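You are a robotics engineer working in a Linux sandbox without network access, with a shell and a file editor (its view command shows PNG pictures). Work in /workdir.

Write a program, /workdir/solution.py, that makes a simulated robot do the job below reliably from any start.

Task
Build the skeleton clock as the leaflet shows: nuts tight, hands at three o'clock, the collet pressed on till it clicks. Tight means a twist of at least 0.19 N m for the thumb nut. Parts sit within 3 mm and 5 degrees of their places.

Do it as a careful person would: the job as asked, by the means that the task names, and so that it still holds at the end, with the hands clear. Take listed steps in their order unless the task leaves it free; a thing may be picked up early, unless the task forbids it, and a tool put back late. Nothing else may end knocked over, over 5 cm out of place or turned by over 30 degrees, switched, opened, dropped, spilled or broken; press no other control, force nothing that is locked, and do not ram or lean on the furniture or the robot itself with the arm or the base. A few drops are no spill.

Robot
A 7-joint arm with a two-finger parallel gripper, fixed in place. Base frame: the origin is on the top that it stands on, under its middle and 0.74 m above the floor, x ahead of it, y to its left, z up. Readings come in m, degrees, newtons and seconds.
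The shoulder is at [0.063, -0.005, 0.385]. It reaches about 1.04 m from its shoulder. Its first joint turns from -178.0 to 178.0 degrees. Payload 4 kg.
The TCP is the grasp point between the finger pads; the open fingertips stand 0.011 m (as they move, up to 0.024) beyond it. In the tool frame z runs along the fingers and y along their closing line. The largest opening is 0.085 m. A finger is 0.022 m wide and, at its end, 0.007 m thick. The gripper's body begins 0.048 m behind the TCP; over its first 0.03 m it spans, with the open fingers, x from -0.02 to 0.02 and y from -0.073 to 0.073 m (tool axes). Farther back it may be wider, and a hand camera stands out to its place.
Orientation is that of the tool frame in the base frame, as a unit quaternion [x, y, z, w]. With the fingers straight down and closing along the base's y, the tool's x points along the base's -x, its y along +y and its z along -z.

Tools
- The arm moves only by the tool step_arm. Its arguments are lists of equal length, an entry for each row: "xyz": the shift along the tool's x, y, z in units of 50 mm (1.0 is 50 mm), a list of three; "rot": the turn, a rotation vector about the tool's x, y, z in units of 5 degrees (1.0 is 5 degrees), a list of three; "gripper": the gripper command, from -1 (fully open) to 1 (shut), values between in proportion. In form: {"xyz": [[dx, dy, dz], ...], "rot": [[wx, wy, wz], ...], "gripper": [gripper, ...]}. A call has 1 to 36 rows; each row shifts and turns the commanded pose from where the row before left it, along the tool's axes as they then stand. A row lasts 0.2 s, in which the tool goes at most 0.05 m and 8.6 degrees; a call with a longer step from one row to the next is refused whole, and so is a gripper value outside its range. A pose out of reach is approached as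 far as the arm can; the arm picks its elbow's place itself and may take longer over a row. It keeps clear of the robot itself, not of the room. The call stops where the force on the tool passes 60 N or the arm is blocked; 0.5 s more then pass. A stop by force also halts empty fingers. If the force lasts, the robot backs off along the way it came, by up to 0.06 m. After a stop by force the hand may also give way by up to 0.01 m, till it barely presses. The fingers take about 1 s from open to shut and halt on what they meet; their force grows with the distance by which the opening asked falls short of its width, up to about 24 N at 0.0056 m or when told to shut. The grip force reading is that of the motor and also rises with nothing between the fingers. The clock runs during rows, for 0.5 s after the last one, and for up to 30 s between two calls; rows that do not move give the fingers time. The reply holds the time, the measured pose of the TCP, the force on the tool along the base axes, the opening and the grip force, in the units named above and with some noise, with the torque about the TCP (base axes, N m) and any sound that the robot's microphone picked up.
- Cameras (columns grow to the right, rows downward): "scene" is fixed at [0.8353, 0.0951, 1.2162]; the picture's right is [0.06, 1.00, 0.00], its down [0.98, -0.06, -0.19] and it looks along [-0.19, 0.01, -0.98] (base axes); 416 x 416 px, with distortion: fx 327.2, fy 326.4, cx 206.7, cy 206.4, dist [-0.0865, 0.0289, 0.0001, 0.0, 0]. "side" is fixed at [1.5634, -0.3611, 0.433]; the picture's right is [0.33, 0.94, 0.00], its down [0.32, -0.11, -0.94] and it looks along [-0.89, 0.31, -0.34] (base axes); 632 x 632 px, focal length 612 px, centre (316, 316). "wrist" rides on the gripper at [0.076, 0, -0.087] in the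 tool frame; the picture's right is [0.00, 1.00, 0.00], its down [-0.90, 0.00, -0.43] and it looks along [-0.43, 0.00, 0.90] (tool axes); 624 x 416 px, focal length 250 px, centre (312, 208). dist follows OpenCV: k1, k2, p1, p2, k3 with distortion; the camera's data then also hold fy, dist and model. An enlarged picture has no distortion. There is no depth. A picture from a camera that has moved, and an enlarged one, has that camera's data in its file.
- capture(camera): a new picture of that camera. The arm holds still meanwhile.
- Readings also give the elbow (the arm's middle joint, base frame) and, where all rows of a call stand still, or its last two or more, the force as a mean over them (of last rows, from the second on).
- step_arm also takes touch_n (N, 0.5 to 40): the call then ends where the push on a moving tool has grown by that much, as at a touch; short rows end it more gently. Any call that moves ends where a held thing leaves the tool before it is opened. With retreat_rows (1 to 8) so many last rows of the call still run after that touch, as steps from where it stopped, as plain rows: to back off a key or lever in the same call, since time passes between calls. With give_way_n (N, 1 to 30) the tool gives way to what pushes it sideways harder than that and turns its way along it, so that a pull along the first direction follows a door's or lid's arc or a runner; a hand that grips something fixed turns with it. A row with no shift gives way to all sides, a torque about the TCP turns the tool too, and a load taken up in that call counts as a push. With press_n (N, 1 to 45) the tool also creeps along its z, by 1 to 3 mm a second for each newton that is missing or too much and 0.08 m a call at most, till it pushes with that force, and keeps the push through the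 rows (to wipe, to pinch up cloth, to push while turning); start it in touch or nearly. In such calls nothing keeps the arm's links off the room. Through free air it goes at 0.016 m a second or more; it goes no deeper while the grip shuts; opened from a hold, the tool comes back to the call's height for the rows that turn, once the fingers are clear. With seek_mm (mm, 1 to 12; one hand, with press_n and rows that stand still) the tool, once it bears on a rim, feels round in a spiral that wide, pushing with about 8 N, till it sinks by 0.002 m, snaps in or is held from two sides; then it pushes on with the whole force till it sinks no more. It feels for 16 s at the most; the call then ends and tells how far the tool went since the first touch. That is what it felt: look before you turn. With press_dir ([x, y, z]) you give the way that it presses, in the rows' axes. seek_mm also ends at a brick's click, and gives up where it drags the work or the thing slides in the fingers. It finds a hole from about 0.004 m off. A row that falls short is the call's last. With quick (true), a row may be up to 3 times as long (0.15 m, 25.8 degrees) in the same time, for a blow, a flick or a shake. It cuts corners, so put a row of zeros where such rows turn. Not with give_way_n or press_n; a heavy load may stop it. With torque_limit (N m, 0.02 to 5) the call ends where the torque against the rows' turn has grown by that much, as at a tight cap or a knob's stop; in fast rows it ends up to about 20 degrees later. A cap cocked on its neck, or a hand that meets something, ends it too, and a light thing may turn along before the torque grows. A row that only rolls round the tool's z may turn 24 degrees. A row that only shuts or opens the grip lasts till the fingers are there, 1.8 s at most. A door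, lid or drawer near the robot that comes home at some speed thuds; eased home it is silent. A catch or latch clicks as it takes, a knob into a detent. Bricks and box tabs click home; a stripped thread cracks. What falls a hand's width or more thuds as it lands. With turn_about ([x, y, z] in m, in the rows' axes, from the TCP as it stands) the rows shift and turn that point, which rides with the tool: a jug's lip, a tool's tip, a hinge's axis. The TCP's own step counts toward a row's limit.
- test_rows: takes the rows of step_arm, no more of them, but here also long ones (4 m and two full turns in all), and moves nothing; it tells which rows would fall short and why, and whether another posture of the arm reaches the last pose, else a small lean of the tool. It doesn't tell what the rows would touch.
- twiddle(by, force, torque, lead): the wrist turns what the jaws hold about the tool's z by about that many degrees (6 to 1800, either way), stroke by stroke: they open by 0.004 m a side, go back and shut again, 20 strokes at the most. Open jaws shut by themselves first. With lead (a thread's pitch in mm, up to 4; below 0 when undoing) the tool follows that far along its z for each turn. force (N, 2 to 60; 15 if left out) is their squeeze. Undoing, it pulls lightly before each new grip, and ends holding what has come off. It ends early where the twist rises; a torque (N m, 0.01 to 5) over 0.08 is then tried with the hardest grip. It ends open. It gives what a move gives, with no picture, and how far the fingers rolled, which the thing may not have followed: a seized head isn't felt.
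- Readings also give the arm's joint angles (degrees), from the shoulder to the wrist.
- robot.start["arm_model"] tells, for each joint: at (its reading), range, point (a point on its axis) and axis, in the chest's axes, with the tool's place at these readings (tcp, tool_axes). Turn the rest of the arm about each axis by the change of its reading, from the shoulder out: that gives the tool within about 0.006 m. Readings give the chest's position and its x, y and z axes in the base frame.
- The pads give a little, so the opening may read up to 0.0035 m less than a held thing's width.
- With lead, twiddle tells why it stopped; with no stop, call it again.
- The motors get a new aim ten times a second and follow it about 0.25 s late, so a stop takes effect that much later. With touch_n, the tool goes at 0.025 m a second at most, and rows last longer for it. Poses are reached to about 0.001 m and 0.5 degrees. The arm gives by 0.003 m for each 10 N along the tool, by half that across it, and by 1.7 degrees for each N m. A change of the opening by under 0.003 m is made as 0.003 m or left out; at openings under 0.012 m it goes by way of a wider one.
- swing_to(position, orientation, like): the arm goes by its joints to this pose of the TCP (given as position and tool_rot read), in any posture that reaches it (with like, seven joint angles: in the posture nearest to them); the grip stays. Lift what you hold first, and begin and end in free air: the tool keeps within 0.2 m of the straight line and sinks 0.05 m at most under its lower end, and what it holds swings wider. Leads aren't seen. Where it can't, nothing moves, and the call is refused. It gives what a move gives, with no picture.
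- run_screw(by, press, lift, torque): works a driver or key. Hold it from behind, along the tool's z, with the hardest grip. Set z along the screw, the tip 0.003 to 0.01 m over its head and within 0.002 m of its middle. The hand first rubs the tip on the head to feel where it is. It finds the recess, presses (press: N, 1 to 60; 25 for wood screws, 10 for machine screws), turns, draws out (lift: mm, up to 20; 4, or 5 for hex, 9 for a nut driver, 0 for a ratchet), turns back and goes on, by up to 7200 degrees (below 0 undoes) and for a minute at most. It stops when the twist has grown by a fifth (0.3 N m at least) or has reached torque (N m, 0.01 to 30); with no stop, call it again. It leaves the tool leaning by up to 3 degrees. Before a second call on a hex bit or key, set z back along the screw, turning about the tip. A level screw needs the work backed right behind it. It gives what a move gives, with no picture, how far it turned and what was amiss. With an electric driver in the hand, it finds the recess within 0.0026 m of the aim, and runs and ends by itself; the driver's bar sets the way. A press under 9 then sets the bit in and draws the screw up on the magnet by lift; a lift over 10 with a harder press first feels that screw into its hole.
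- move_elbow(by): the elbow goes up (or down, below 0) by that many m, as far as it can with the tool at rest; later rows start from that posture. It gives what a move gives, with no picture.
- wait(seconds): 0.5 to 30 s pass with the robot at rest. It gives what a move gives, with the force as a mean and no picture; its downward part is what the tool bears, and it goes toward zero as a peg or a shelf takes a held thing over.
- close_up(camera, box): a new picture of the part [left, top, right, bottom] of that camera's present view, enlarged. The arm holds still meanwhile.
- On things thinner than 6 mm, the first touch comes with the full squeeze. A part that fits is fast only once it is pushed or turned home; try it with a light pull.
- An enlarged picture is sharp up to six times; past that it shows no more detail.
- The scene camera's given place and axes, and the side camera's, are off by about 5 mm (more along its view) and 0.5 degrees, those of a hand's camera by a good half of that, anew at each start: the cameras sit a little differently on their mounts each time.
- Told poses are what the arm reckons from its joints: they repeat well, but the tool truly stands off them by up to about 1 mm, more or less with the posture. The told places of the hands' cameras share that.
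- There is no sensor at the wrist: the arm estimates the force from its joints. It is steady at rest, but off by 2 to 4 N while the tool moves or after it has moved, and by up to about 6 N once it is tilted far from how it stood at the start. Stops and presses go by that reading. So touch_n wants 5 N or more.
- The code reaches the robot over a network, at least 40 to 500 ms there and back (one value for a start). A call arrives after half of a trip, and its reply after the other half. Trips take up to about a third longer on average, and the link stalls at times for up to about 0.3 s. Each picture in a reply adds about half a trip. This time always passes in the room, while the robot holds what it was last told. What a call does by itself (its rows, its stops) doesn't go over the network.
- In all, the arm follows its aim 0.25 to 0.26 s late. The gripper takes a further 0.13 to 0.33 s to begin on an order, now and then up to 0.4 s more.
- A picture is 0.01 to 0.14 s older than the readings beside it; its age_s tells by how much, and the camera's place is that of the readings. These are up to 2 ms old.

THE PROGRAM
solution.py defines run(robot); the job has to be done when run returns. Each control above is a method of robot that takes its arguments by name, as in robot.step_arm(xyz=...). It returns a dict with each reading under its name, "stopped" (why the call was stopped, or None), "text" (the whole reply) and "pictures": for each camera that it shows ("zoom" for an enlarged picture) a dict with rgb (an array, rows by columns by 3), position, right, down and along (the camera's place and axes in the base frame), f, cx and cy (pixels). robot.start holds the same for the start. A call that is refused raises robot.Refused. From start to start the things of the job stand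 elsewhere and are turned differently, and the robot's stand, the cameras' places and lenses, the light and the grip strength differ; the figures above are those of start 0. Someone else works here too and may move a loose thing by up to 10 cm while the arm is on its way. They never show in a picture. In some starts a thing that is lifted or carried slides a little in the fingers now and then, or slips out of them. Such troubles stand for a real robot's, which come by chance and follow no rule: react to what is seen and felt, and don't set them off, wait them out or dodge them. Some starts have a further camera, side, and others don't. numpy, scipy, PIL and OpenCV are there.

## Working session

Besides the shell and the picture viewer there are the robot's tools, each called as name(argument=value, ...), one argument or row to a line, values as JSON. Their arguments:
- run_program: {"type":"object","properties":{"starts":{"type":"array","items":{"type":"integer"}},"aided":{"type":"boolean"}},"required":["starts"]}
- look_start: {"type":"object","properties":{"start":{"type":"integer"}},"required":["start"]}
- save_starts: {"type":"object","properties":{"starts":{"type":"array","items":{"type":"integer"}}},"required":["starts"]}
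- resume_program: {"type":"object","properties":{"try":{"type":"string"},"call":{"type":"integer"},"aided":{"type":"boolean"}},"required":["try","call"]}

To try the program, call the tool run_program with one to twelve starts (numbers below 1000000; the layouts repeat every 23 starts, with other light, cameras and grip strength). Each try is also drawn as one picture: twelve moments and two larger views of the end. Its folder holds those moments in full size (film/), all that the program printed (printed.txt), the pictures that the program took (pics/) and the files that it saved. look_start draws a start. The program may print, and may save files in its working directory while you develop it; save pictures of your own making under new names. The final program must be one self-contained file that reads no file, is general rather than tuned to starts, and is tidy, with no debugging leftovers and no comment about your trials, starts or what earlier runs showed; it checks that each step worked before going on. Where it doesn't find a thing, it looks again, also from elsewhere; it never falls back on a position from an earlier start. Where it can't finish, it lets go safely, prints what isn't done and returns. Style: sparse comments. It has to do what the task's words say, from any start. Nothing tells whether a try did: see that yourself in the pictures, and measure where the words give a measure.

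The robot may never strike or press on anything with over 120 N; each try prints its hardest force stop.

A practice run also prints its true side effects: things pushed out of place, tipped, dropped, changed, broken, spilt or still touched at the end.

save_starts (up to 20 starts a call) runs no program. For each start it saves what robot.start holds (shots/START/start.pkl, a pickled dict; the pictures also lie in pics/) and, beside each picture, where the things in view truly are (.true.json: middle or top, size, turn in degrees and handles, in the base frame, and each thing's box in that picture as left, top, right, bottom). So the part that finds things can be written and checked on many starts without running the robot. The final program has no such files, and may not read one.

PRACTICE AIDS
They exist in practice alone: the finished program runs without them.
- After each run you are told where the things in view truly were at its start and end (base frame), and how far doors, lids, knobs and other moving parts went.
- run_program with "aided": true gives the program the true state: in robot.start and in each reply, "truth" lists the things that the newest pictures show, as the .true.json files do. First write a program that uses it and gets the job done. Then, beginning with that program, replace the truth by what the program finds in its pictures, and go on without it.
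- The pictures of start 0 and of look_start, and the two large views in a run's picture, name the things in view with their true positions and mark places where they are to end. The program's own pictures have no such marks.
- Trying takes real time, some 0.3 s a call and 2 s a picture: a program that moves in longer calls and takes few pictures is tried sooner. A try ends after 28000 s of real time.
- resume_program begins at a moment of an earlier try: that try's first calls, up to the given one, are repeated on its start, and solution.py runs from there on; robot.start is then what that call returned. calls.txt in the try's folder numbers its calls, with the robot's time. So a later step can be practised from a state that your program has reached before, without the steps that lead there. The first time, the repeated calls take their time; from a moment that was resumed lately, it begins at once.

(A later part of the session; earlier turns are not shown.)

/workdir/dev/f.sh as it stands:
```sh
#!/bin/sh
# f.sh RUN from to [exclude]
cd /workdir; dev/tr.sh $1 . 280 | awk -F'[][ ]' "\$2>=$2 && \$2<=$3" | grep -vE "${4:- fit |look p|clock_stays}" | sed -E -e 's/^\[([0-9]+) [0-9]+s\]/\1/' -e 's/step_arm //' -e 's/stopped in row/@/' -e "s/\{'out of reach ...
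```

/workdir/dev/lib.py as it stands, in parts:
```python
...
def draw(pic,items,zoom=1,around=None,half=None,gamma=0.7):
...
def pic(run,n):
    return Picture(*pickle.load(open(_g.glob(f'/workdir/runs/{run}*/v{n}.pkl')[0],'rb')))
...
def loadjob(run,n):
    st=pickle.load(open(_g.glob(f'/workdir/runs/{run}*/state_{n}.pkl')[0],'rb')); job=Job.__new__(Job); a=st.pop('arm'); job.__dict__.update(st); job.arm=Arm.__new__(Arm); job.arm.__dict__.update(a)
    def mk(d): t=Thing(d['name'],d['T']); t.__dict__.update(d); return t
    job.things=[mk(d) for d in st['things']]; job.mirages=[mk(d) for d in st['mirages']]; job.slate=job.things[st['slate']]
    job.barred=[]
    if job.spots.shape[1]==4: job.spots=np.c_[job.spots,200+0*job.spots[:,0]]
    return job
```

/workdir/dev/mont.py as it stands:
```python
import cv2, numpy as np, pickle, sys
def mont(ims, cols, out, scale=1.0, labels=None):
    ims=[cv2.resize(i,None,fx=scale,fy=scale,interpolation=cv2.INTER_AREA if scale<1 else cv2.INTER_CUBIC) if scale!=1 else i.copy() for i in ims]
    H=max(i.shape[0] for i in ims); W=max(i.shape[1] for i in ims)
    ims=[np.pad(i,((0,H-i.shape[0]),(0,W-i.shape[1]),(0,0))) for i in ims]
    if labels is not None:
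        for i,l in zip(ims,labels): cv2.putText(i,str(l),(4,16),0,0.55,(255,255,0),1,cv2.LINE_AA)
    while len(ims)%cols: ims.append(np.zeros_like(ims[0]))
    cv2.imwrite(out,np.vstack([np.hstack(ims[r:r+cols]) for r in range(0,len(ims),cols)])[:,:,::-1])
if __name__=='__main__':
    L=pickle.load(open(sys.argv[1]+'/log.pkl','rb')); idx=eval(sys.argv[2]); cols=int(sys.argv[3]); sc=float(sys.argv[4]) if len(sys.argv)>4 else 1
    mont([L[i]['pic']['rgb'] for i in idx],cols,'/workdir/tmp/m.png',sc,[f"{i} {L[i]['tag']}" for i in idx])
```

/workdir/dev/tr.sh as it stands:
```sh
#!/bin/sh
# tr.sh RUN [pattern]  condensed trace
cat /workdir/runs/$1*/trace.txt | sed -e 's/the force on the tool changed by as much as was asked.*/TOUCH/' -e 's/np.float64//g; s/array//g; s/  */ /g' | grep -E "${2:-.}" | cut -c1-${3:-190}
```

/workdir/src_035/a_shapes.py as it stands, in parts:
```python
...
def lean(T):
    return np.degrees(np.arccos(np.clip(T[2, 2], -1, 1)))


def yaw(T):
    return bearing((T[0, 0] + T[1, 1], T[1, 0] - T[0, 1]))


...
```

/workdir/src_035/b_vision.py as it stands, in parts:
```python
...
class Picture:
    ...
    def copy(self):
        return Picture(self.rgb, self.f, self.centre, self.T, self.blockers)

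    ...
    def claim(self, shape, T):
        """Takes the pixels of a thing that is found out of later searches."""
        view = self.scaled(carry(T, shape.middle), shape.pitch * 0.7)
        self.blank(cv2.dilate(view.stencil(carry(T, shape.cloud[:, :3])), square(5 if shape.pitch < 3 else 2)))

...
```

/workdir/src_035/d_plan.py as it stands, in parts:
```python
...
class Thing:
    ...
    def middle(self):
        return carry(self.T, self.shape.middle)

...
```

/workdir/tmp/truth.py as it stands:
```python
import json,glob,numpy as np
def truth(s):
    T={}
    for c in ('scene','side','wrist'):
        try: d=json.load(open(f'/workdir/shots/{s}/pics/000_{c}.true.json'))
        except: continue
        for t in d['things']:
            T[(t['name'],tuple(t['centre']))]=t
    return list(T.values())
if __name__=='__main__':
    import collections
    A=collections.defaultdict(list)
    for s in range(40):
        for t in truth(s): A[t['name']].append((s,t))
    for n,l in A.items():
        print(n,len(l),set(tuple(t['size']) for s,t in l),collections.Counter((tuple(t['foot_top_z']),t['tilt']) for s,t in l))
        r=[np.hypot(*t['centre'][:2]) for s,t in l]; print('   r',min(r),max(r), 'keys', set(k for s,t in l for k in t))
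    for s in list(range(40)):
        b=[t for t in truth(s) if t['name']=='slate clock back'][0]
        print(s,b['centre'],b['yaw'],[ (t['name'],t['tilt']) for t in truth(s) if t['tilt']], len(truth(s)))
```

View /workdir/runs/035_start115/film.png

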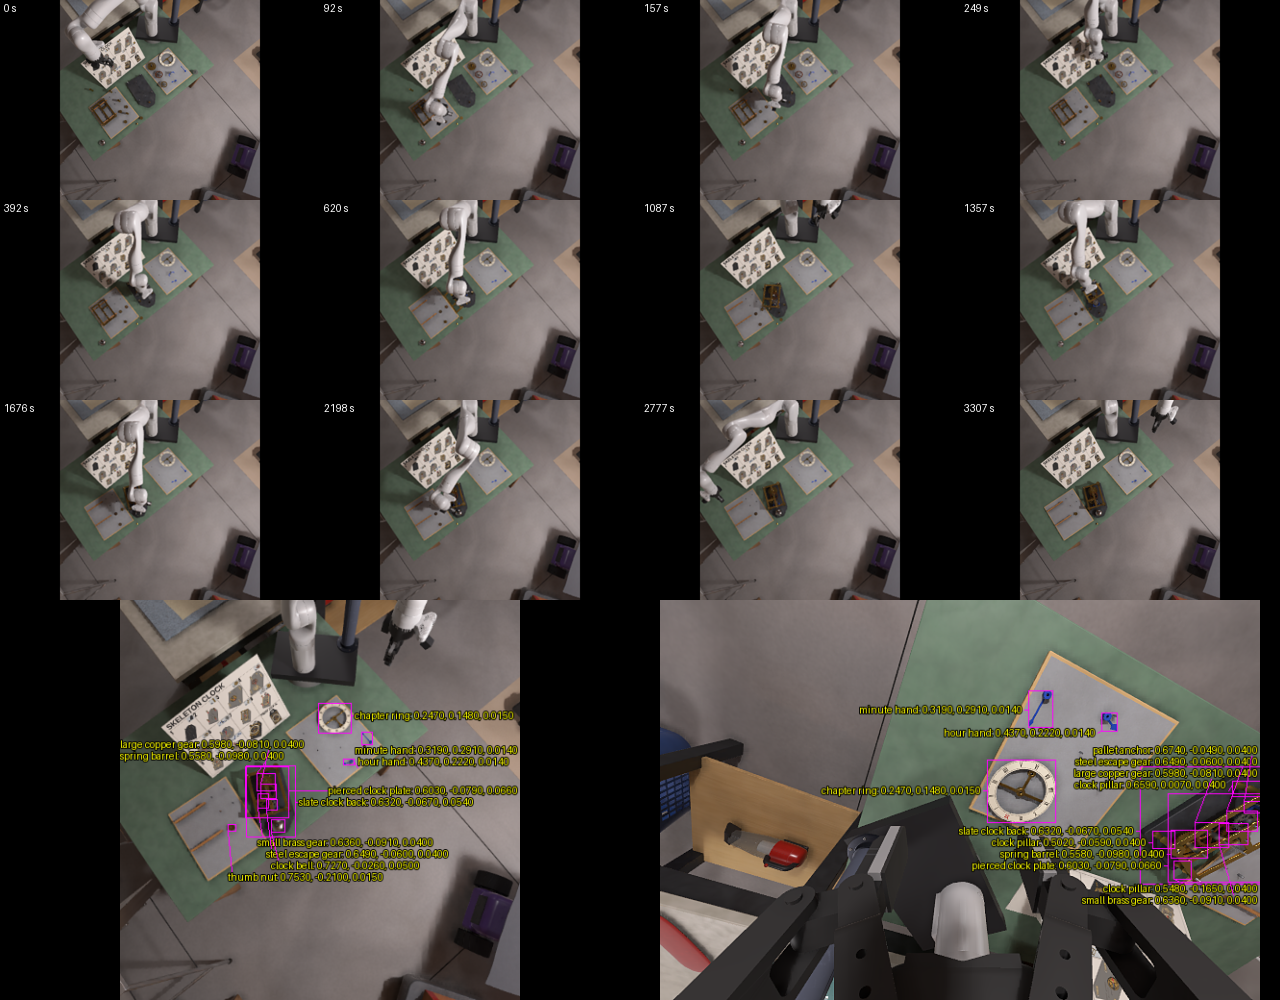

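View /workdir/runs/035_start116/film.png

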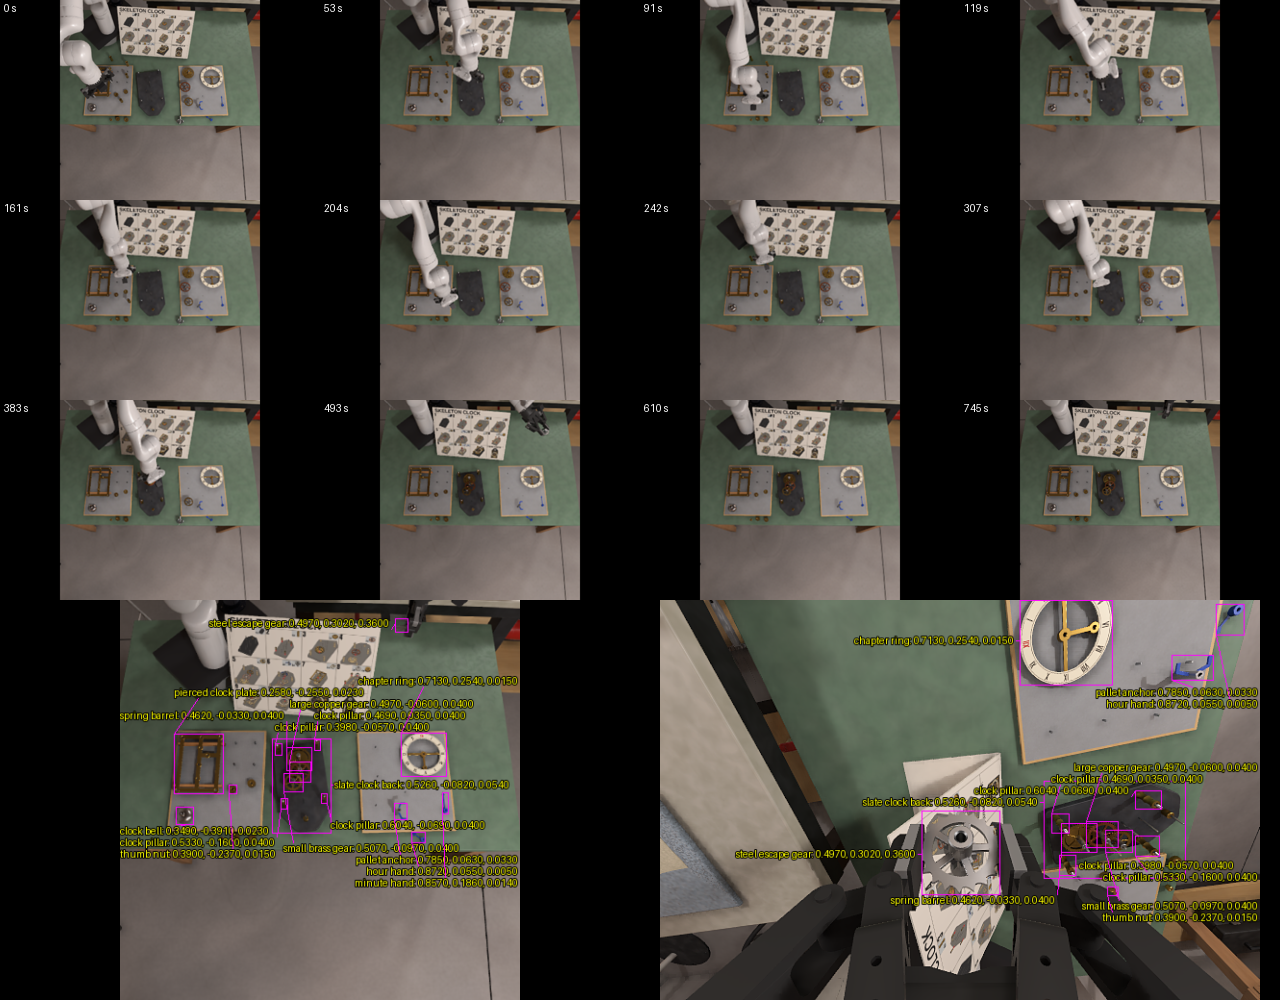

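```bash
cd /workdir && dev/f.sh 035_start115 300 430 'fit |look p|^[0-9]+ [0-9]+ \[.* w (40|60)' 200 | cut -c1-190; grep -E "^(205|206|207|208|210) " runs/035_start115/calls.txt
```

```text
300 12 [492.4 80.6 226.1] F [ 0.5 -1.2 1.1] w 60.0 [ 13 30 4 103 -3 47 -8] {'stops so far': 1}
301 SETBACK the plate is not where it was
302 10 [464. 12.7 190.2] F [-0.3 1.1 0.7] w 60.0 [ 0 30 -2 112 2 38 19] {'stops so far': 1}
303 discover 2s fallen MISSING ['plate']
304 23 [ 197.1 -196. 450.4] F [ 1.4 -0.7 -0.7] w 60.0 [-28 -11 21 108 4 83 -6] {'stops so far': 1}
313 overview p313
313 discover 3s MISSING ['plate']
314 23 [459. -21. 139.2] F [1.2 0.5 0.8] w 60.0 [ -3 36 0 115 -1 29 -41] {'stops so far': 1}
315 SETBACK the plate is not where it was
316 12 [696.3 -82.9 144.7] F [-7.8 4.8 -2.7] w 59.5 [ -8 60 -2 57 1 64 -25] {'stops so far': 1}
317 4 [661.7 -81.1 192.7] F [ 0.2 -0.6 0.2] w 60.0 [ -9 51 -2 66 2 62 -25] {'stops so far': 1}
318 13 [594.8 -73.1 379.9] F [ 0.7 0.5 -0.7] w 60.0 [-12 34 -8 65 5 82 -3] {'stops so far': 1}
319 move_elbow 0 {'by': 0.2} [594.7 -73.1 379.9] F [ 0.8 0.4 -0.6] w 60.0 [-12 34 -8 65 5 82 -3] OOR 'row 1', 'stops so far': 1}
320 14 [702.7 -85.7 149.6] F [0.5 0.1 0.8] w 60.0 [ -8 60 -1 56 1 64 -25] {'stops so far': 1}
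321 SETBACK the plate is not where it was
322 16 [335.4 46.3 147.7] F [ 1.2 -0.1 -0.8] w 60.0 [ 5 27 -6 137 9 16 -27] {'stops so far': 1}
323 SETBACK the plate is not where it was
324 13 [475.5 266.8 139.9] F [ 0.3 -0.8 1.2] w 60.0 [ 26 44 -10 96 11 41 -32] {'stops so far': 1}
326 10 [455.6 411.7 167. ] F [ 1. -0.9 0.7] w 60.0 [ 41 49 -9 77 8 54 -44] {'stops so far': 1}
327 SETBACK the plate is not where it was
328 28 [ 886. -111.9 123.1] F [ 3.1 0.4 -1.4] w 60.0 [ -8 70 -3 45 11 35 -14] {'stops so far': 1}
329 SETBACK the plate is not where it was
330 29 [390.3 364.6 139.5] F [ 1.6 -0.6 -0.1] w 60.0 [ 40 44 -12 96 12 41 -33] {'stops so far': 1}
331 SETBACK the plate is not where it was
332 19 [196.2 196.7 449.1] F [-0.1 1.7 0.1] w 60.0 [ 30 -10 -19 107 -3 83 6] {'stops so far': 1}
341 overview p341
341 discover 1s tray:1.07 
341 discover 3s MISSING ['plate']
341 discover 0s nut:0.98 nut:0.95 MISSING ['nut']
341 discover 2s fallen nut:0.87/93@677,-69 
342 27 [554. -27.9 138.9] F [-0.7 -1.1 0.9] w 60.0 [-2 44 2 96 -2 40 24] {'stops so far': 1}
344 10 [ 619.3 -191.1 150.7] F [1. 0.9 1.4] w 60.0 [-19 52 1 73 -1 55 39] {'stops so far': 1}
345 SETBACK the plate is not where it was
346 6 [ 637.6 -171.3 139.5] F [ 0.2 -0.8 1.2] w 60.0 [-16 55 2 70 -2 55 39] {'stops so far': 1}
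348 11 [550.6 -16. 151.3] F [ 1. 0.4 -0.6] w 60.0 [-1 42 2 96 -2 41 25] {'stops so far': 1}
349 SETBACK the plate is not where it was
350 7 [603. -4.6 139.6] F [-0.6 -0.7 1.2] w 60.0 [ 0 48 2 85 -2 46 24] {'stops so far': 1}
351 SETBACK the plate is not where it was
352 7 [587.6 -40.6 139.5] F [0.5 0.9 1.3] w 60.0 [-3 47 3 88 -2 45 24] {'stops so far': 1}
354 10 [ 622.9 -181.8 168.4] F [ 0.8 0.7 -1. ] w 60.0 [-17 51 1 72 -1 57 39] {'stops so far': 1}
355 identified 23s plate [612.8 -95.7 68.5] lean 6 0.91 2
355 grasp 1.0s cost 8.9 [ -9.3 582.2 92.8 12.1 0. -0. ] -> [ -7.7 453.8 86.4 -132.5 -5.4 0. ] hold at [-0. 0. -4.5] 
356 10 [633.3 -94.2 126.4] F [0.2 0.7 0.7] w 32.0 [-7 53 5 76 -6 51 16] {'stops so far': 1}
357 grasp 0.8s cost 8.5 [ -9.3 582.3 93. 12.2 0. -0. ] -> [ -7.7 453.7 86.4 -132.5 -5.5 0. ] hold at [-0. -0. -4.5] 
358 3 [633.5 -94.6 108.2] F [ 0. 0.8 -0.1] w 18.7 [-7 55 5 76 -6 49 16] {'stops so far': 1}
359 4 T [634.5 -95.1 97.1] F [-1.4 0.1 8.2] w 19.2 [-7 56 5 76 -6 48 16] {'stops so far': 1}
360 3 [634.6 -95.2 96.8] F [-2.4 -1.4 13.6] w 19.5 [-6 56 5 76 -6 47 16] {'stops so far': 1}
361 3 [634.9 -97.1 96.4] F [-2.7 -2.9 18.9] w 20.5 [-7 56 5 76 -6 47 17] {'stops so far': 1}
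362 3 [634.9 -94.6 96.9] F [-1.6 -4.5 23.2] w 20.0 [-7 56 5 76 -6 47 16] {'stops so far': 1}
363 1 [636.5 -92.8 99.1] F [-1.9 -2.3 25.2] w 0.0 [-7 56 5 76 -6 48 16] {'stops so far': 1}
364 1 [635.4 -92.9 100.4] F [0.8 0.9 1.2] w 18.7 [-7 56 5 77 -6 47 17] {'stops so far': 1}
365 1 [633.5 -92.9 97.9] F [ 4. -0.4 8.5] w 19.2 [-7 56 5 76 -6 49 16] {'stops so far': 1}
365 SETBACK the fingers missed the plate
365 STEP plate cpu 645
366 10 [603.7 -8.4 201.1] F [ 0.4 -1.4 0.3] w 60.0 [ 4 43 9 82 -7 56 -3] {'stops so far': 1}
367 4 [563.1 -7.9 245.3] F [ 1.6 -0.4 -1.2] w 60.0 [ 4 35 9 88 -6 57 -4] {'stops so far': 1}
368 10 [598.8 -8.6 379.5] F [-0.4 -0.4 0.9] w 60.0 [ 3 33 8 66 -4 82 3] {'stops so far': 1}
369 move_elbow 0 {'by': 0.2} [598.9 -8.6 379.4] F [-0.2 -0.4 1. ] w 60.0 [ 3 33 8 66 -4 82 3] OOR 'row 1', 'stops so far': 1}
370 11 [607.3 -9.3 207.9] F [ 0.4 -0.3 0.1] w 60.0 [ 3 43 8 82 -7 56 -3] {'stops so far': 1}
372 11 [ 574.7 -180.4 158.9] F [-0.1 -0.8 1.1] w 60.0 [-15 47 8 84 -8 49 15] {'stops so far': 1}
373 identified 36s plate [602.7 -97.4 67.6] lean 6 0.98 2
373 grasp 0.2s cost 2.8 [-10.7 528. 87.6 11.3 5. -0. ] -> [ -7.5 455.2 86.5 47.3 -0.5 -0. ] hold at [-0. -0. -4.5] 
374 9 [575.8 -97. 119.9] F [-0.8 -0.3 1.2] w 32.0 [-9 46 4 95 -7 34 18] {'stops so far': 1}
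375 grasp 0.3s cost 2.8 [-10.7 528. 87.7 11.3 5. -0. ] -> [ -7.5 455.2 86.5 47.3 -0.4 -0. ] hold at [-0. -0. -4.5] 
376 3 [576.6 -97.7 100.2] F [0.7 0.2 0.9] w 18.7 [-9 49 4 95 -7 32 18] {'stops so far': 1}
377 3 [577.1 -96.8 100.5] F [ 0.5 -0.9 1.1] w 18.7 [-9 48 4 96 -7 31 18] {'stops so far': 1}
378 3 [577. -96.8 100.4] F [ 0.4 -0.9 1. ] w 18.7 [-9 48 4 96 -7 31 18] {'stops so far': 1}
379 3 [577.3 -97.9 100.4] F [ 0.4 -0.6 1. ] w 18.7 [-9 48 4 96 -7 31 18] {'stops so far': 1}
380 4 T [577.5 -97.9 87.8] F [0.9 0.5 2.8] w 18.7 [-9 50 3 96 -7 30 18] {'stops so far': 1}
381 1 [577.6 -97.8 88.1] F [0.7 0.6 2.6] w 12.0 [-9 50 3 96 -7 30 18] {'stops so far': 1}
382 3 [577.8 -96.9 110.5] F [ 1.5 -0.5 -4.2] w 12.0 [-9 48 4 95 -7 33 18] {'stops so far': 1}
383 12 [511. -59.9 149.8] F [ 0.2 0.6 -2.4] w 12.0 [-11 40 -5 104 6 38 42] {'stops so far': 1}
384 clock_stays False -0.15 0.51
384 SETBACK the slate seems to have moved
384 STEP plate held cpu 681
385 16 [ 509.3 -123.9 204.4] F [ 0.8 -0.5 -3.1] w 12.0 [-12 34 6 100 -5 46 17] {'stops so far': 1}
387 16 [537.2 5.9 205.8] F [ 1.3 -0.7 -2.1] w 12.0 [ 17 37 25 97 -19 50 -51] {'stops so far': 1}
389 15 [476.9 -21.8 192.1] F [ 1.3 0.8 -2. ] w 12.0 [ 0 26 3 124 -4 16 4] {'stops so far': 1}
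391 15 [533.3 -56.7 205.7] F [ 0.1 -0.6 -4.5] w 12.0 [-18 37 -17 96 13 49 57] {'stops so far': 1}
393 16 [520.8 75.9 205. ] F [ 0.6 -0.4 -2.7] w 12.0 [ 10 35 1 99 -1 47 -11] {'stops so far': 1}
395 11 [549.5 -26. 209.2] F [-0.7 -0.2 -2.1] w 12.0 [-2 44 1 79 -1 68 1] {'stops so far': 1}
396 clock_stays True 0.58 0.64
396 clock_stays False 0.50 0.66
396 clock_stays True 0.49 0.55
396 clock_stays True 0.51 0.60
396 clock_stays True 0.60 0.73
396 clock_stays True 0.62 0.75
396 seating [-0.9 1. -2.2] [-1.8 -1.2 -1.3] drift [8.8 3.1]
397 15 [ 557.9 -107.8 150.5] F [ 1.6 -1.3 -1.5] w 12.0 [-18 45 -9 92 10 44 44] {'stops so far': 1}
398 gauged plate [ 0.2 -0.1 -0.5] [-1. -0.3 -0.1] 1.00 
399 4 [ 557.9 -108.7 134. ] F [ 0.3 -0.5 -1. ] w 12.0 [-19 47 -10 92 9 43 45] {'stops so far': 1}
400 15 T [ 558.5 -108.4 103.8] F [ 1.1 -0.6 -1.4] w 12.0 [-18 50 -9 92 10 39 45] @ 10: TOUCH
401 7 T [ 558.8 -108.9 103.8] F [ 0. -0.5 -2. ] w 12.0 [-18 50 -9 92 10 39 45] @ 3: TOUCH
402 4 {'press_n': 8, 'seek_mm': 4, 'press_dir': [-0.0042330769315286326, 0.017597534067879058, 0.9998361905104364]} [ 551.7 -107.9 90.5] F [-0.3 -1.1 -1. ] w 12.0 [-19 50 -9 96 10 34 45] @ 4
403 5 [ 551.7 -107.8 138.4] F [ 0.5 -0.9 -4.7] w 12.0 [-20 45 -10 95 10 40 45] {'stops so far': 1}
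403 SETBACK the plate did not go down
403 STEP plate held cpu 694
404 18 [ 550.7 -170.4 205.7] F [ 0.9 -1.3 -3.5] w 12.0 [-17 40 3 88 -2 52 13] {'stops so far': 1}
406 16 [590.4 -43.4 205.8] F [-1.7 -2.8 -3.3] w 12.0 [ 7 42 20 85 -16 56 -56] {'stops so far': 1}
408 15 [525.8 -66. 192.5] F [ 1.9 -0.2 -3.2] w 12.0 [ -8 30 0 114 -1 22 1] {'stops so far': 1}
410 15 [ 580.8 -105.3 205.3] F [ 0.2 0.1 -3.8] w 12.0 [-23 43 -19 84 16 55 56] {'stops so far': 1}
412 16 [578.7 27.1 205.5] F [-0.2 -2.1 -3.2] w 12.0 [ 2 40 -2 88 1 52 -12] {'stops so far': 1}
414 11 [599.8 -76.6 209.6] F [-0.7 -0.6 -2. ] w 12.0 [-8 51 -1 65 1 76 -1] {'stops so far': 1}
415 clock_stays True 0.49 0.49
415 clock_stays True 0.62 0.65
415 clock_stays True 0.90 0.90
415 clock_stays True 0.95 0.95
415 clock_stays True 0.62 0.62
415 clock_stays True 0.83 0.90
415 seating [-0.9 1. -2.2] [-1.8 -1.2 -1.3] drift [8.8 3.1]
416 14 [581.8 -95.1 149.2] F [ 0.1 0.3 -1.2] w 12.0 [-18 48 -13 86 12 48 41] {'stops so far': 1}
417 gauged plate [ 0.1 0.1 -5. ] [-0.1 20.3 -0.7] 0.50 SLID 
418 5 [585.3 -92.4 128.5] F [-0.9 -1.3 -2.7] w 12.0 [-5 59 -4 68 17 71 33] {'stops so far': 1}
419 3 [585.9 -92.2 127.1] F [-0.6 -1.2 -2.1] w 12.0 [-5 59 -4 68 17 71 33] {'stops so far': 1}
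420 3 [585.7 -92.5 128.6] F [-0.8 -1.1 -2.9] w 12.0 [-5 59 -5 68 17 71 33] {'stops so far': 1}
421 15 T [586.4 -91.2 90.8] F [ 2.1 1.4 -2.5] w 12.0 [-5 62 -4 68 17 67 32] @ 12: TOUCH
422 6 T [586.3 -91.2 82.4] F [ 0.4 0.3 -1.5] w 12.0 [-4 63 -4 68 18 67 32] @ 6: TOUCH
423 3 T [586.9 -91.1 81.4] F [-1.6 0.5 4.6] w 12.0 [-4 63 -4 67 18 67 32] {'stops so far': 1}
423 release at [-0.6 1.4 64.6]
424 1 [586.8 -91.1 81.6] F [-0.5 -1. 1.4] w 19.5 [-4 63 -4 67 18 67 32] {'stops so far': 1}
425 6 [599.3 -81.6 123. ] F [-1.5 -1. 1.4] w 19.5 [-4 61 -4 64 17 73 33] {'stops so far': 1}
426 confirm plate NOT [ 0. -0.4 0. ] yaw 16.6 lean 1.5
426 STEP plate cpu 714
427 19 [ 579.7 -165. 204.2] F [1.5 0.3 0. ] w 19.5 [-18 43 0 82 0 55 11] {'stops so far': 1}
429 16 [615.6 -36. 204.1] F [ 1. -0.2 0.4] w 19.5 [ 6 45 17 80 -14 58 -57] {'stops so far': 1}
205 483.5 s step_arm
206 491.7 s step_arm
207 495.5 s step_arm
208 497.0 s step_arm
210 506.2 s step_arm
```

```bash
cd /workdir && cat > /tmp/m.py <<'E'
exec(open('dev/lib.py').read())
ims=[cv2.imread(f'runs/035_start115/film/{n}.png')[:,:,::-1] for n in ('05_620s','06_1087s','07_1357s')]
ims=[cv2.resize(im[100:300,60:260],(420,420),interpolation=cv2.INTER_CUBIC) for im in ims]
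for n in (200,212,223):
    p=pic('035_start115',n); ims.append(cv2.resize(draw(p,[]),(420,280)))
mont(ims,3,'tmp/m.png')
E
python3 /tmp/m.py; python3 -c "
import cv2;print(cv2.imread('/workdir/runs/035_start115/film/05_620s.png').shape)"
```

```text
(400, 640, 3)
```

View /workdir/tmp/m.png

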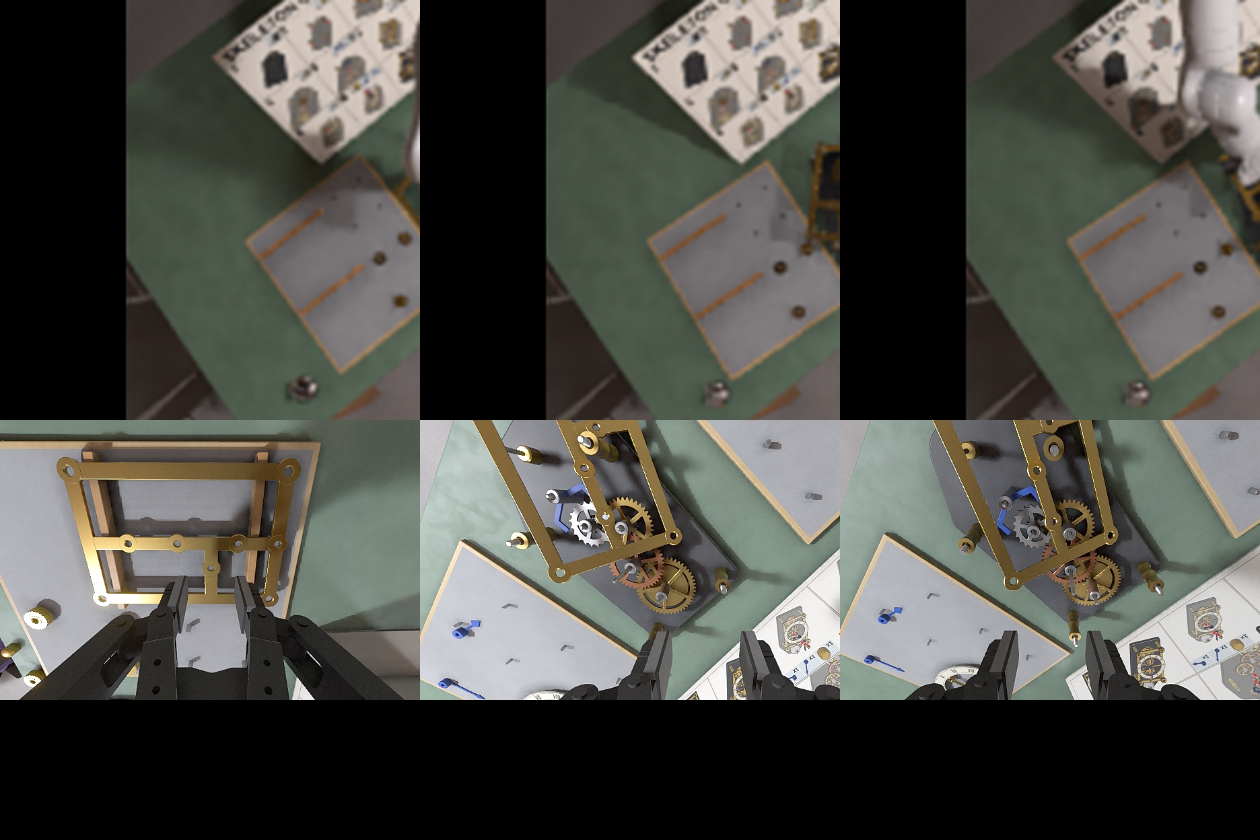

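```bash
cd /workdir && dev/f.sh 035_start115 498 530 'fit |look p|clock_stays' 200 | cut -c1-150 | sed "s/{'stops.*//"; echo ....; dev/f.sh 035_start115 604 700 'fit |look p|clock_stays|move_elbow' 200 | cut -c1-150| sed -e "s/{'stops.*//" -e 's/ F \[.*//'
```

```text
498 confirm bell OK [0.4 0.5 0.1] yaw 150.2 lean 0.6
498 STEP nut cpu 768
499 8 [676. 15.9 156.9] F [ 0.3 -0.3 0. ] w 60.5 [ -5 56 -13 65 12 60 -16] 
501 10 [ 675.3 -148.4 181. ] F [-0.8 -1.4 0.4] w 60.5 [-19 56 -13 59 12 66 1] 
502 SETBACK the nut is not where it was
503 10 [676.6 15.6 190.2] F [-0.4 -1.3 0.8] w 60.5 [ -5 54 -13 63 12 64 -15] 
504 discover 0s MISSING ['nut']
504 discover 5s fallen MISSING ['nut']
505 9 [764.2 78.5 109.7] F [ 1.2 -0.6 -0.6] w 60.5 [ 4 75 -12 30 12 76 -11] 
506 identified 0s nut [778.4 -7.4 -0. ] lean 0 1.01 1
506 grasp 0.5s cost 4.7 [ -0.6 718.5 26.8 15. 0. -0. ] -> [ 0.7 600. 95.2 -8.3 0.1 -0. ] hold at [ 0. -0. -4.5] 
507 9 [777.4 -6.9 61. ] F [ 0.1 -0.1 -0.2] w 45.2 [ -3 81 -13 25 14 74 12] 
508 grasp 0.3s cost 4.3 [ -0.6 718.5 27.5 15. 0. -0. ] -> [ 0.7 600. 95.2 -8.3 0.1 -0. ] hold at [-0. -0. -4.5] 
509 3 [777.4 -7. 42.2] F [-0.3 0.5 0.6] w 31.2 [ -3 83 -13 25 14 73 12] 
510 4 T [777.6 -7. 27.8] F [-0.9 -0.1 1.4] w 31.2 [ -3 84 -13 24 14 73 12] 
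511 1 [777.7 -7.1 28. ] F [-1. -0.1 1.6] w 24.8 [ -3 84 -13 24 14 72 12] 
512 3 [777.3 -6.7 49.5] F [ 0.7 0.1 -0.6] w 24.8 [ -3 82 -13 25 13 74 12] 
513 15 [659.3 7.6 125.6] F [ 0.9 0.2 -0.5] w 24.8 [ -4 56 -10 71 11 54 -16] 
515 gauged nut [-0.6 -0.1 0. ] [ 0.1 1. -0. ] 0.79 
516 4 [659.8 7.4 109.2] F [-0.3 -0.2 0.1] w 24.8 [ -5 58 -11 70 11 54 -15] 
517 3 [660.5 8.1 109.9] F [-0.3 0.7 -0.8] w 24.8 [ -4 58 -10 70 11 54 -16] 
518 3 [659.5 6.8 109.2] F [-0.9 0.6 -1.3] w 24.8 [ -4 58 -10 70 11 54 -16] 
519 5 T [659.8 7.8 101.8] F [-1.3 -0.4 2.5] w 24.8 [ -4 59 -10 70 11 53 -16] 
520 twiddle 0 {'by': 1800, 'force': 15, 'torque': 0.25, 'lead': 1.0} [659.5 7.6 98.9] F [-0.9 0.2 0.6] w 37.5 [ 19 63 39 72 -41 60 -162] 
521 move_elbow 0 {'by': 0.2} [659.7 7.6 99.1] F [-0.1 -1.4 0.6] w 37.5 [ 11 59 22 72 -24 54 -173] OOR 'row 1', 'stops so far': 1}
522 twiddle 0 {'by': 1800, 'force': 15, 'torque': 0.25, 'lead': 1.0} [659.2 7.5 95.7] F [ 1.1 -0.4 1.4] w 37.5 [ 18 63 38 72 -42 59 -162] 
523 move_elbow 0 {'by': 0.2} [659.4 7.2 96. ] F [ 1. -0.7 0. ] w 37.5 [ 9 59 17 72 -20 53 -175] OOR 'row 1', 'stops so far': 1}
524 twiddle 0 {'by': 1800, 'force': 15, 'torque': 0.25, 'lead': 1.0} [659.1 7.4 94.4] F [ 0.3 -0.3 1.5] w 36.7 [ 3 58 6 72 -8 51 -74] the twist at the
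525 twiddle 0 {'by': 45, 'force': 15, 'torque': 0.32, 'lead': 1.0} [659.1 7.6 94.2] F [ 1. -1.1 0.1] w 38.0 [ 11 60 22 72 -26 53 -108] 
525 release at [-58.6 90.6 66.3]
526 5 [659.4 7.1 127.9] F [ 0.5 0.1 -1.8] w 38.0 [ 11 57 23 72 -25 56 -108] 
527 confirm nut OK [0.1 0.1 0. ] yaw -71.8 lean 0.1
527 STEP nut cpu 787
528 17 [761.3 -94.2 119.4] F [ 1. -0.1 -0.8] w 60.0 [ -6 73 8 31 -8 76 -34] 
529 identified 0s nut [ 715. -165.7 9. ] lean 0 0.98 1
529 grasp 0.9s cost 7.9 [-14.2 675.6 35.8 -15. 0. -0. ] -> [ -8.8 652.9 95.3 2.6 0.1 -0. ] hold at [ 0. 0. -4.5] 
530 9 [ 714. -165.3 70.1] F [-0.3 -0.4 0.2] w 44.7 [-12 70 5 47 -5 63 -13] 
....
604 confirm nut OK [ 0.5 -0.4 0. ] yaw 39.4 lean 0.0
604 STEP nut cpu 800
606 32 [675.6 16.1 189.7]
607 discover 0s MISSING ['nut']
607 discover 3s fallen MISSING ['nut']
608 21 [299.1 5.9 449.2]
617 overview p617
617 discover 0s MISSING ['nut']
617 discover 2s fallen nut:0.87/68@758,-426 
618 30 [ 716.9 -341.6 119.7]
620 9 [ 667.6 -476. 114.1]
621 SETBACK the nut is not where it was
622 25 [525.1 92.9 110.1]
624 9 [538.4 234.8 112.3]
625 SETBACK the nut is not where it was
626 24 [ 835.5 -252. 97.7]
628 13 [ 755. -352.2 114.1]
629 SETBACK the nut is not where it was
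630 9 [ 860.3 -278.8 97.9]
632 13 [ 903.9 -182.2 72.2]
633 SETBACK the nut is not where it was
634 12 [ 769.8 -357. 111.8]
636 10 [ 675.9 -483.7 114. ]
637 SETBACK the nut is not where it was
638 7 [ 652.3 -514.9 112.3]
640 10 [ 729.2 -371.2 114. ]
641 SETBACK the nut is not where it was
642 34 [226.1 107.6 120.1]
644 12 [123.9 203.6 159.3]
645 SETBACK the nut is not where it was
646 27 [ 196.1 -196.4 449.2]
655 overview p655
655 discover 0s MISSING ['nut']
655 discover 2s fallen nut:0.90/74@847,-324 
657 30 [ 751.2 -345.4 121.8]
659 19 [ 804.3 -266.4 113.2]
660 SETBACK the nut is not where it was
661 12 [ 726.5 -126.7 118.3]
663 19 [759.3 20.1 120.9]
664 SETBACK that is the collet
665 11 [ 627.3 -142.1 118.8]
667 10 [ 624.4 -292.6 121.2]
668 SETBACK the nut is not where it was
669 9 [ 582.8 -185. 119.7]
670 SETBACK the nut is not where it was
671 8 [ 671. -186.4 119.3]
672 SETBACK the nut is not where it was
673 9 [ 539.8 -183.2 119. ]
675 10 [ 555.5 -346.9 121.5]
676 SETBACK the nut is not where it was
677 20 [269.4 -3.6 119.4]
679 15 [217.8 171. 122. ]
680 SETBACK the nut is not where it was
681 27 [196.7 196.9 449.3]
690 overview p690
690 discover 0s MISSING ['nut']
690 discover 3s fallen nut:0.85/101@844,-339 
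691 36 [ 792.8 -238.1 260. ]
692 7 [ 795.5 -255.9 119.1]
694 19 [ 760.5 -360.8 114.8]
695 SETBACK the nut is not where it was
697 11 [ 620.4 -201.2 118.6]
699 11 [755.1 -63.7 120.9]
700 SETBACK the nut is not where it was
```

```bash
cd /workdir && cat > /tmp/m.py <<'E'
import glob
for f in sorted(glob.glob('/workdir/src/[a-y]_*.py')): pass
exec(open('dev/lib.py').read())
job=loadjob('035_start115',604)
for t in job.things+[None]+job.mirages:
    print(t and (t.name,t.middle.round(),round(yaw(t.T)),round(lean(t.T)),t.fitted,t.doubt))
print(job.drift[:3,3],job.surveys)
E
python3 /tmp/m.py; ls runs/035_start115/v6*.pkl | tr '\n' ' ' | sed 's#runs/035_start115/##g'
```

```text
('leaflet', array([ 352., -239.,  132.]), 137, 0, False, 1.0)
('slate', array([634., -67.,  54.]), -67, 0, False, 0.0)
('tray', array([340., 160.,   5.]), 138, 0, False, 1.0)
('ring', array([249., 146.,  14.]), 135, 0, False, 5.0)
('rack', array([ 753., -308.,   15.]), 135, 0, False, 1.0)
('minute hand', array([321., 292.,  14.]), 135, 0, False, 1.0)
('hour hand', array([439., 222.,  14.]), -154, 0, False, 1.0)
('barrel', array([559., -98.,  40.]), 9, 0, True, 0.3)
('pillar', array([661.,   8.,  40.]), -7, 0, True, 0.3)
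('nut', array([660.,   7.,  74.]), -139, 0, True, 0.3)
('pillar', array([ 549., -166.,   40.]), -7, 0, True, 0.3)
('pillar', array([706., -99.,  40.]), -22, 0, True, 0.3)
('anchor', array([675., -49.,  41.]), -67, 1, True, 0.3)
('copper gear', array([599., -81.,  40.]), 38, 0, True, 0.3)
('pillar', array([504., -59.,  40.]), -7, 0, True, 0.3)
('brass gear', array([637., -91.,  40.]), -7, 0, True, 0.3)
('collet', array([814., -34.,   7.]), 0, 0, False, 1.0)
('bell', array([729., -27.,  51.]), 83, 1, True, 0.3)
('escape gear', array([650., -60.,  40.]), -7, 1, True, 0.3)
('peg', array([ 744., -116.,   16.]), 0, 0, False, 0.5)
('peg', array([ 651., -197.,   17.]), 0, 0, False, 0.5)
('peg', array([ 583., -277.,   16.]), 0, 0, False, 0.5)
('peg', array([333.,  26.,  15.]), 63, 0, False, 0.5)
('peg', array([400.,  94.,  16.]), 63, 0, False, 0.5)
('peg', array([480., 144.,  16.]), 20, 0, False, 0.5)
('peg', array([379., 186.,  16.]), 135, 0, False, 0.5)
('tray', array([ 761., -273.,    5.]), 131, 0, False, 1.0)
('nut', array([503., -60.,  74.]), -28, 0, True, 0.3)
('nut', array([ 705., -100.,   74.]), -59, 0, True, 0.3)
('plate', array([605., -79.,  66.]), -67, 0, True, 0.3)
('peg', array([ 715., -166.,   17.]), 0, 0, False, 0.5)
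('peg', array([ 833., -164.,   17.]), 0, 0, False, 0.5)
None
('plate', array([511., -60.,  18.]), 0, 0, False, np.float64(55.95717830936979))
('plate', array([411., -92.,   2.]), 0, 0, False, 10.0)
('plate', array([760., -22.,  11.]), 0, 0, False, 10.0)
('plate', array([339., -40.,  11.]), 0, 0, False, 10.0)
('plate', array([475., 352.,   2.]), 0, 0, False, 10.0)
('plate', array([ 947., -213.,   11.]), 0, 0, False, 10.0)
('plate', array([368., 448.,   2.]), 0, 0, False, 10.0)
('plate', array([ 597., -104.,    2.]), 0, 0, False, 10.0)
('plate', array([622., -87.,   2.]), 0, 0, False, 10.0)
('plate', array([650., -78.,   2.]), 0, 0, False, 10.0)
('nut', array([683., -71.,  13.]), 3, 94, False, 5.0)
[8.8  3.09 0.  ] 3
v604.pkl v607.pkl v61.pkl v617.pkl v619.pkl v621.pkl v623.pkl v625.pkl v627.pkl v629.pkl v63.pkl v631.pkl v633.pkl v635.pkl v637.pkl v639.pkl v641.pkl v643.pkl v645.pkl v65.pkl v655.pkl v658.pkl v660.pkl v662.pkl v664.pkl v666.pkl v668.pkl v670.pkl v672.pkl v674.pkl v676.pkl v678.pkl v680.pkl v690.pkl v693.pkl v695.pkl v698.pkl 
```

```bash
cd /workdir && cat > /tmp/m.py <<'E'
exec(open('dev/lib.py').read())
job=loadjob('035_start115',604)
p=pic('035_start115',617)
c=np.array([753,-210,12.])
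its=[(t.shape,t.T) for t in job.things if t.name in('rack','peg')]
a=draw(p,[],500,c,160); b=draw(p,its,500,c,160)
q=p.copy(); job.claim(q,[t for t in job.things+job.mirages if t.name not in ('tray',)])
q.rgb=q.rgb.copy(); q.rgb[q.claimed>0]//=3
mont([a,b,draw(q,[],500,c,160)],3,'tmp/m.png')
E
python3 /tmp/m.py; cat src/b_vision.py | sed -n '1,140p'
```

```text
# ---------------------------------------------------------------- seeing

class Picture:
    """A picture with its camera; blockers are the (shape, pose) pairs known to stand in view."""

    def __init__(self, rgb, f, centre, T, blockers=()):
        self.rgb, self.f, self.centre, self.T, self.blockers = rgb, f, np.array(centre, float), T, list(blockers)
        self.sizes, self.tints, self.claimed = {}, {}, np.zeros(rgb.shape[:2], bool)

    @classmethod
    def taken(cls, shot):
        u, _, v = np.linalg.svd(np.array([shot['right'], shot['down'], shot['along']]).T)
        T = frame(u @ v, 1000 * np.array(shot['position']))
        return cls(shot['rgb'], shot['f'], (shot['cx'] - 0.5, shot['cy'] - 0.5), T)

    def project(self, points):
        q = (np.asarray(points) - self.T[:3, 3]) @ self.T[:3, :3]
        return q[..., :2] / np.maximum(q[..., 2:], 1) * self.f + self.centre

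    def depth(self, points):
        return (np.asarray(points) - self.T[:3, 3]) @ self.T[:3, 2]

    def meet(self, uv, height):
        """Where a pixel's ray comes down to that height."""
        ray = self.T[:3, :3] @ (*(uv - self.centre) / self.f, 1)
        return self.T[:3, 3] + ray * (height - self.T[2, 3]) / min(ray[2], -0.05)

    def value(self, image, points):
        uv = self.project(points)
        u, v = np.round(uv * self.shows(uv)[:, None]).astype(int).T
        return image[v, u] * self.shows(uv)

    def copy(self):
        return Picture(self.rgb, self.f, self.centre, self.T, self.blockers)

    def shows(self, uv, rim=3):
        return ((uv >= rim) & (uv < np.array(self.rgb.shape[1::-1]) - rim - 1)).all(-1)

    def scaled(self, point, grain):
        """The picture shrunk so that a pixel is about grain wide at point."""
        k = min(0, round(3 * np.log2(max(self.depth(point), 30) / self.f / grain)))
        if k not in self.sizes:
            scale = 2 ** (k / 3)
            rgb = cv2.resize(self.rgb, None, fx=scale, fy=scale, interpolation=cv2.INTER_AREA)
            self.sizes[k] = Picture(rgb, self.f * scale, (self.centre + 0.5) * scale - 0.5, self.T)
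            self.sizes[k].blank(self.claimed)
        self.sizes[k].T, self.sizes[k].blockers = self.T, self.blockers
        return self.sizes[k]

    def resized(self, mask):
        return cv2.resize(np.uint8(mask), self.rgb.shape[1::-1], interpolation=cv2.INTER_NEAREST) > 0

    def blank(self, mask):
        if mask.any():
            self.claimed |= self.resized(mask)
            for view in self.sizes.values():
                view.blank(self.claimed)

    def claim(self, shape, T):
        """Takes the pixels of a thing that is found out of later searches."""
        view = self.scaled(carry(T, shape.middle), shape.pitch * 0.7)
        self.blank(cv2.dilate(view.stencil(carry(T, shape.cloud[:, :3])), square(5 if shape.pitch < 3 else 2)))

    def claim_hull(self, points):
        hull = cv2.convexHull(np.int32(np.clip(self.project(points), -9999, 9999)))
        self.blank(cv2.fillConvexPoly(np.zeros(self.claimed.shape, np.uint8), hull, 1))

    @cached_property
    def tone(self):
        """Colours with the shadows lifted and the hues weighed up."""
        tone = cv2.GaussianBlur(16 * np.sqrt(self.rgb + np.float32(10)), (0, 0), 0.8)
        return (1.22 * tone - 0.64 * tone.mean(2, keepdims=True)).astype(np.float32)

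    @cached_property
    def green(self):
        """The pixels of the table's green, lit or in shadow."""
        level = np.log(cv2.GaussianBlur(self.rgb, (3, 3), 0.6) + np.float32(8))
        return (level @ np.float32(GREY) < -0.4) & (level[..., 1] > level[..., 0] - 0.03)

    @cached_property
    def coloured(self):
        return np.float32(self.green | (self.tinted(BRASS) > 0.5))

    @property
    def gradients(self):
        return cv2.Sobel(self.tone, -1, 1, 0, scale=1 / 8), cv2.Sobel(self.tone, -1, 0, 1, scale=1 / 8)

    @cached_property
    def field(self):
        """The doubled direction of the edge at each pixel, of length 1 where it is plain."""
        gx, gy = self.gradients
        xx, yy, xy = (gx * gx).sum(2), (gy * gy).sum(2), (gx * gy).sum(2)
        return cv2.GaussianBlur(np.dstack([xx - yy, 2 * xy]) / (xx + yy + 4)[..., None], (0, 0), 0.9)

    def tinted(self, tint):
        if tint not in self.tints:
            level = np.log(self.rgb + np.float32(8)) @ np.float32(tint)
            free = level[::4, ::4][~self.claimed[::4, ::4]]
            usual = np.percentile(free if len(free) else level, 20 if tint == GREY else 50)
            share = np.clip((level - np.clip(usual, -0.2, 0.2) - 0.2) / 0.45, 0, 1)
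            self.tints[tint] = share if tint in (BRASS, BLUE) else level - usual
        return self.tints[tint]

    def outline(self, shape, T):
        """The shape's visible edge points, with their pixels and their normals in the picture."""
        points, tangents = shape.outline(carry(inv(T), self.T[:3, 3]), self.depth(T[:3, 3]) / self.f)
        points = carry(T, points)
        uv = self.project(points)
        step = self.project(points + 0.1 * tangents @ T[:3, :3].T) - uv
        length = norm(step, axis=1)
        keep = self.shows(uv) & (length * self.depth(points) > 0.025 * self.f)
        keep[keep] = self.unblocked(shape, T, points[keep])
        return points[keep], uv[keep], step[keep, ::-1] * (-1, 1) / length[keep, None]

    def unblocked(self, shape, T, points):
        """Which of these points of the shape at T no other thing hides."""
        shown = np.ones(len(points), bool)
        for other, where in self.blockers:
            if other is not shape or norm(where[:3, 3] - T[:3, 3]) > shape.radius:
                shown[shown] = ~other.hides(carry(inv(where), points[shown]), carry(inv(where), self.T[:3, 3]))
        return shown

    def nearest_edges(self, uv, normals, spread):
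        """For each point, the distance along its normal to the likeliest edge, and a weight."""
        reach = np.arange(-int(3 * spread) - 3, int(3 * spread) + 4)
        line = uv[:, None] + reach[:, None] * normals[:, None]
        aside = normals[:, None, ::-1] * (1, -1)
        profile = sum(cv2.remap(self.tone, np.float32(line + k * aside), None, cv2.INTER_LINEAR,
                                borderMode=cv2.BORDER_REPLICATE) for k in (-1.5, 0, 1.5)) / 3
        slope = norm(profile[:, 2:] - profile[:, :-2], axis=2) / 2
        a, b, c = slope[:, :-2], slope[:, 1:-1], slope[:, 2:]
        peak = (b >= a) & (b > c)
        offset = reach[2:-2] + peak * 0.5 * (a - c) / np.minimum(a - 2 * b + c, -1e-6)
        weight = peak * b * b / (b * b + 4) * np.exp(-0.5 * (offset / spread) ** 2)
        best = np.arange(len(uv)), weight.argmax(1)
        return offset[best], weight[best]

    def stencil(self, points, corner=(0, 0), size=None):
```

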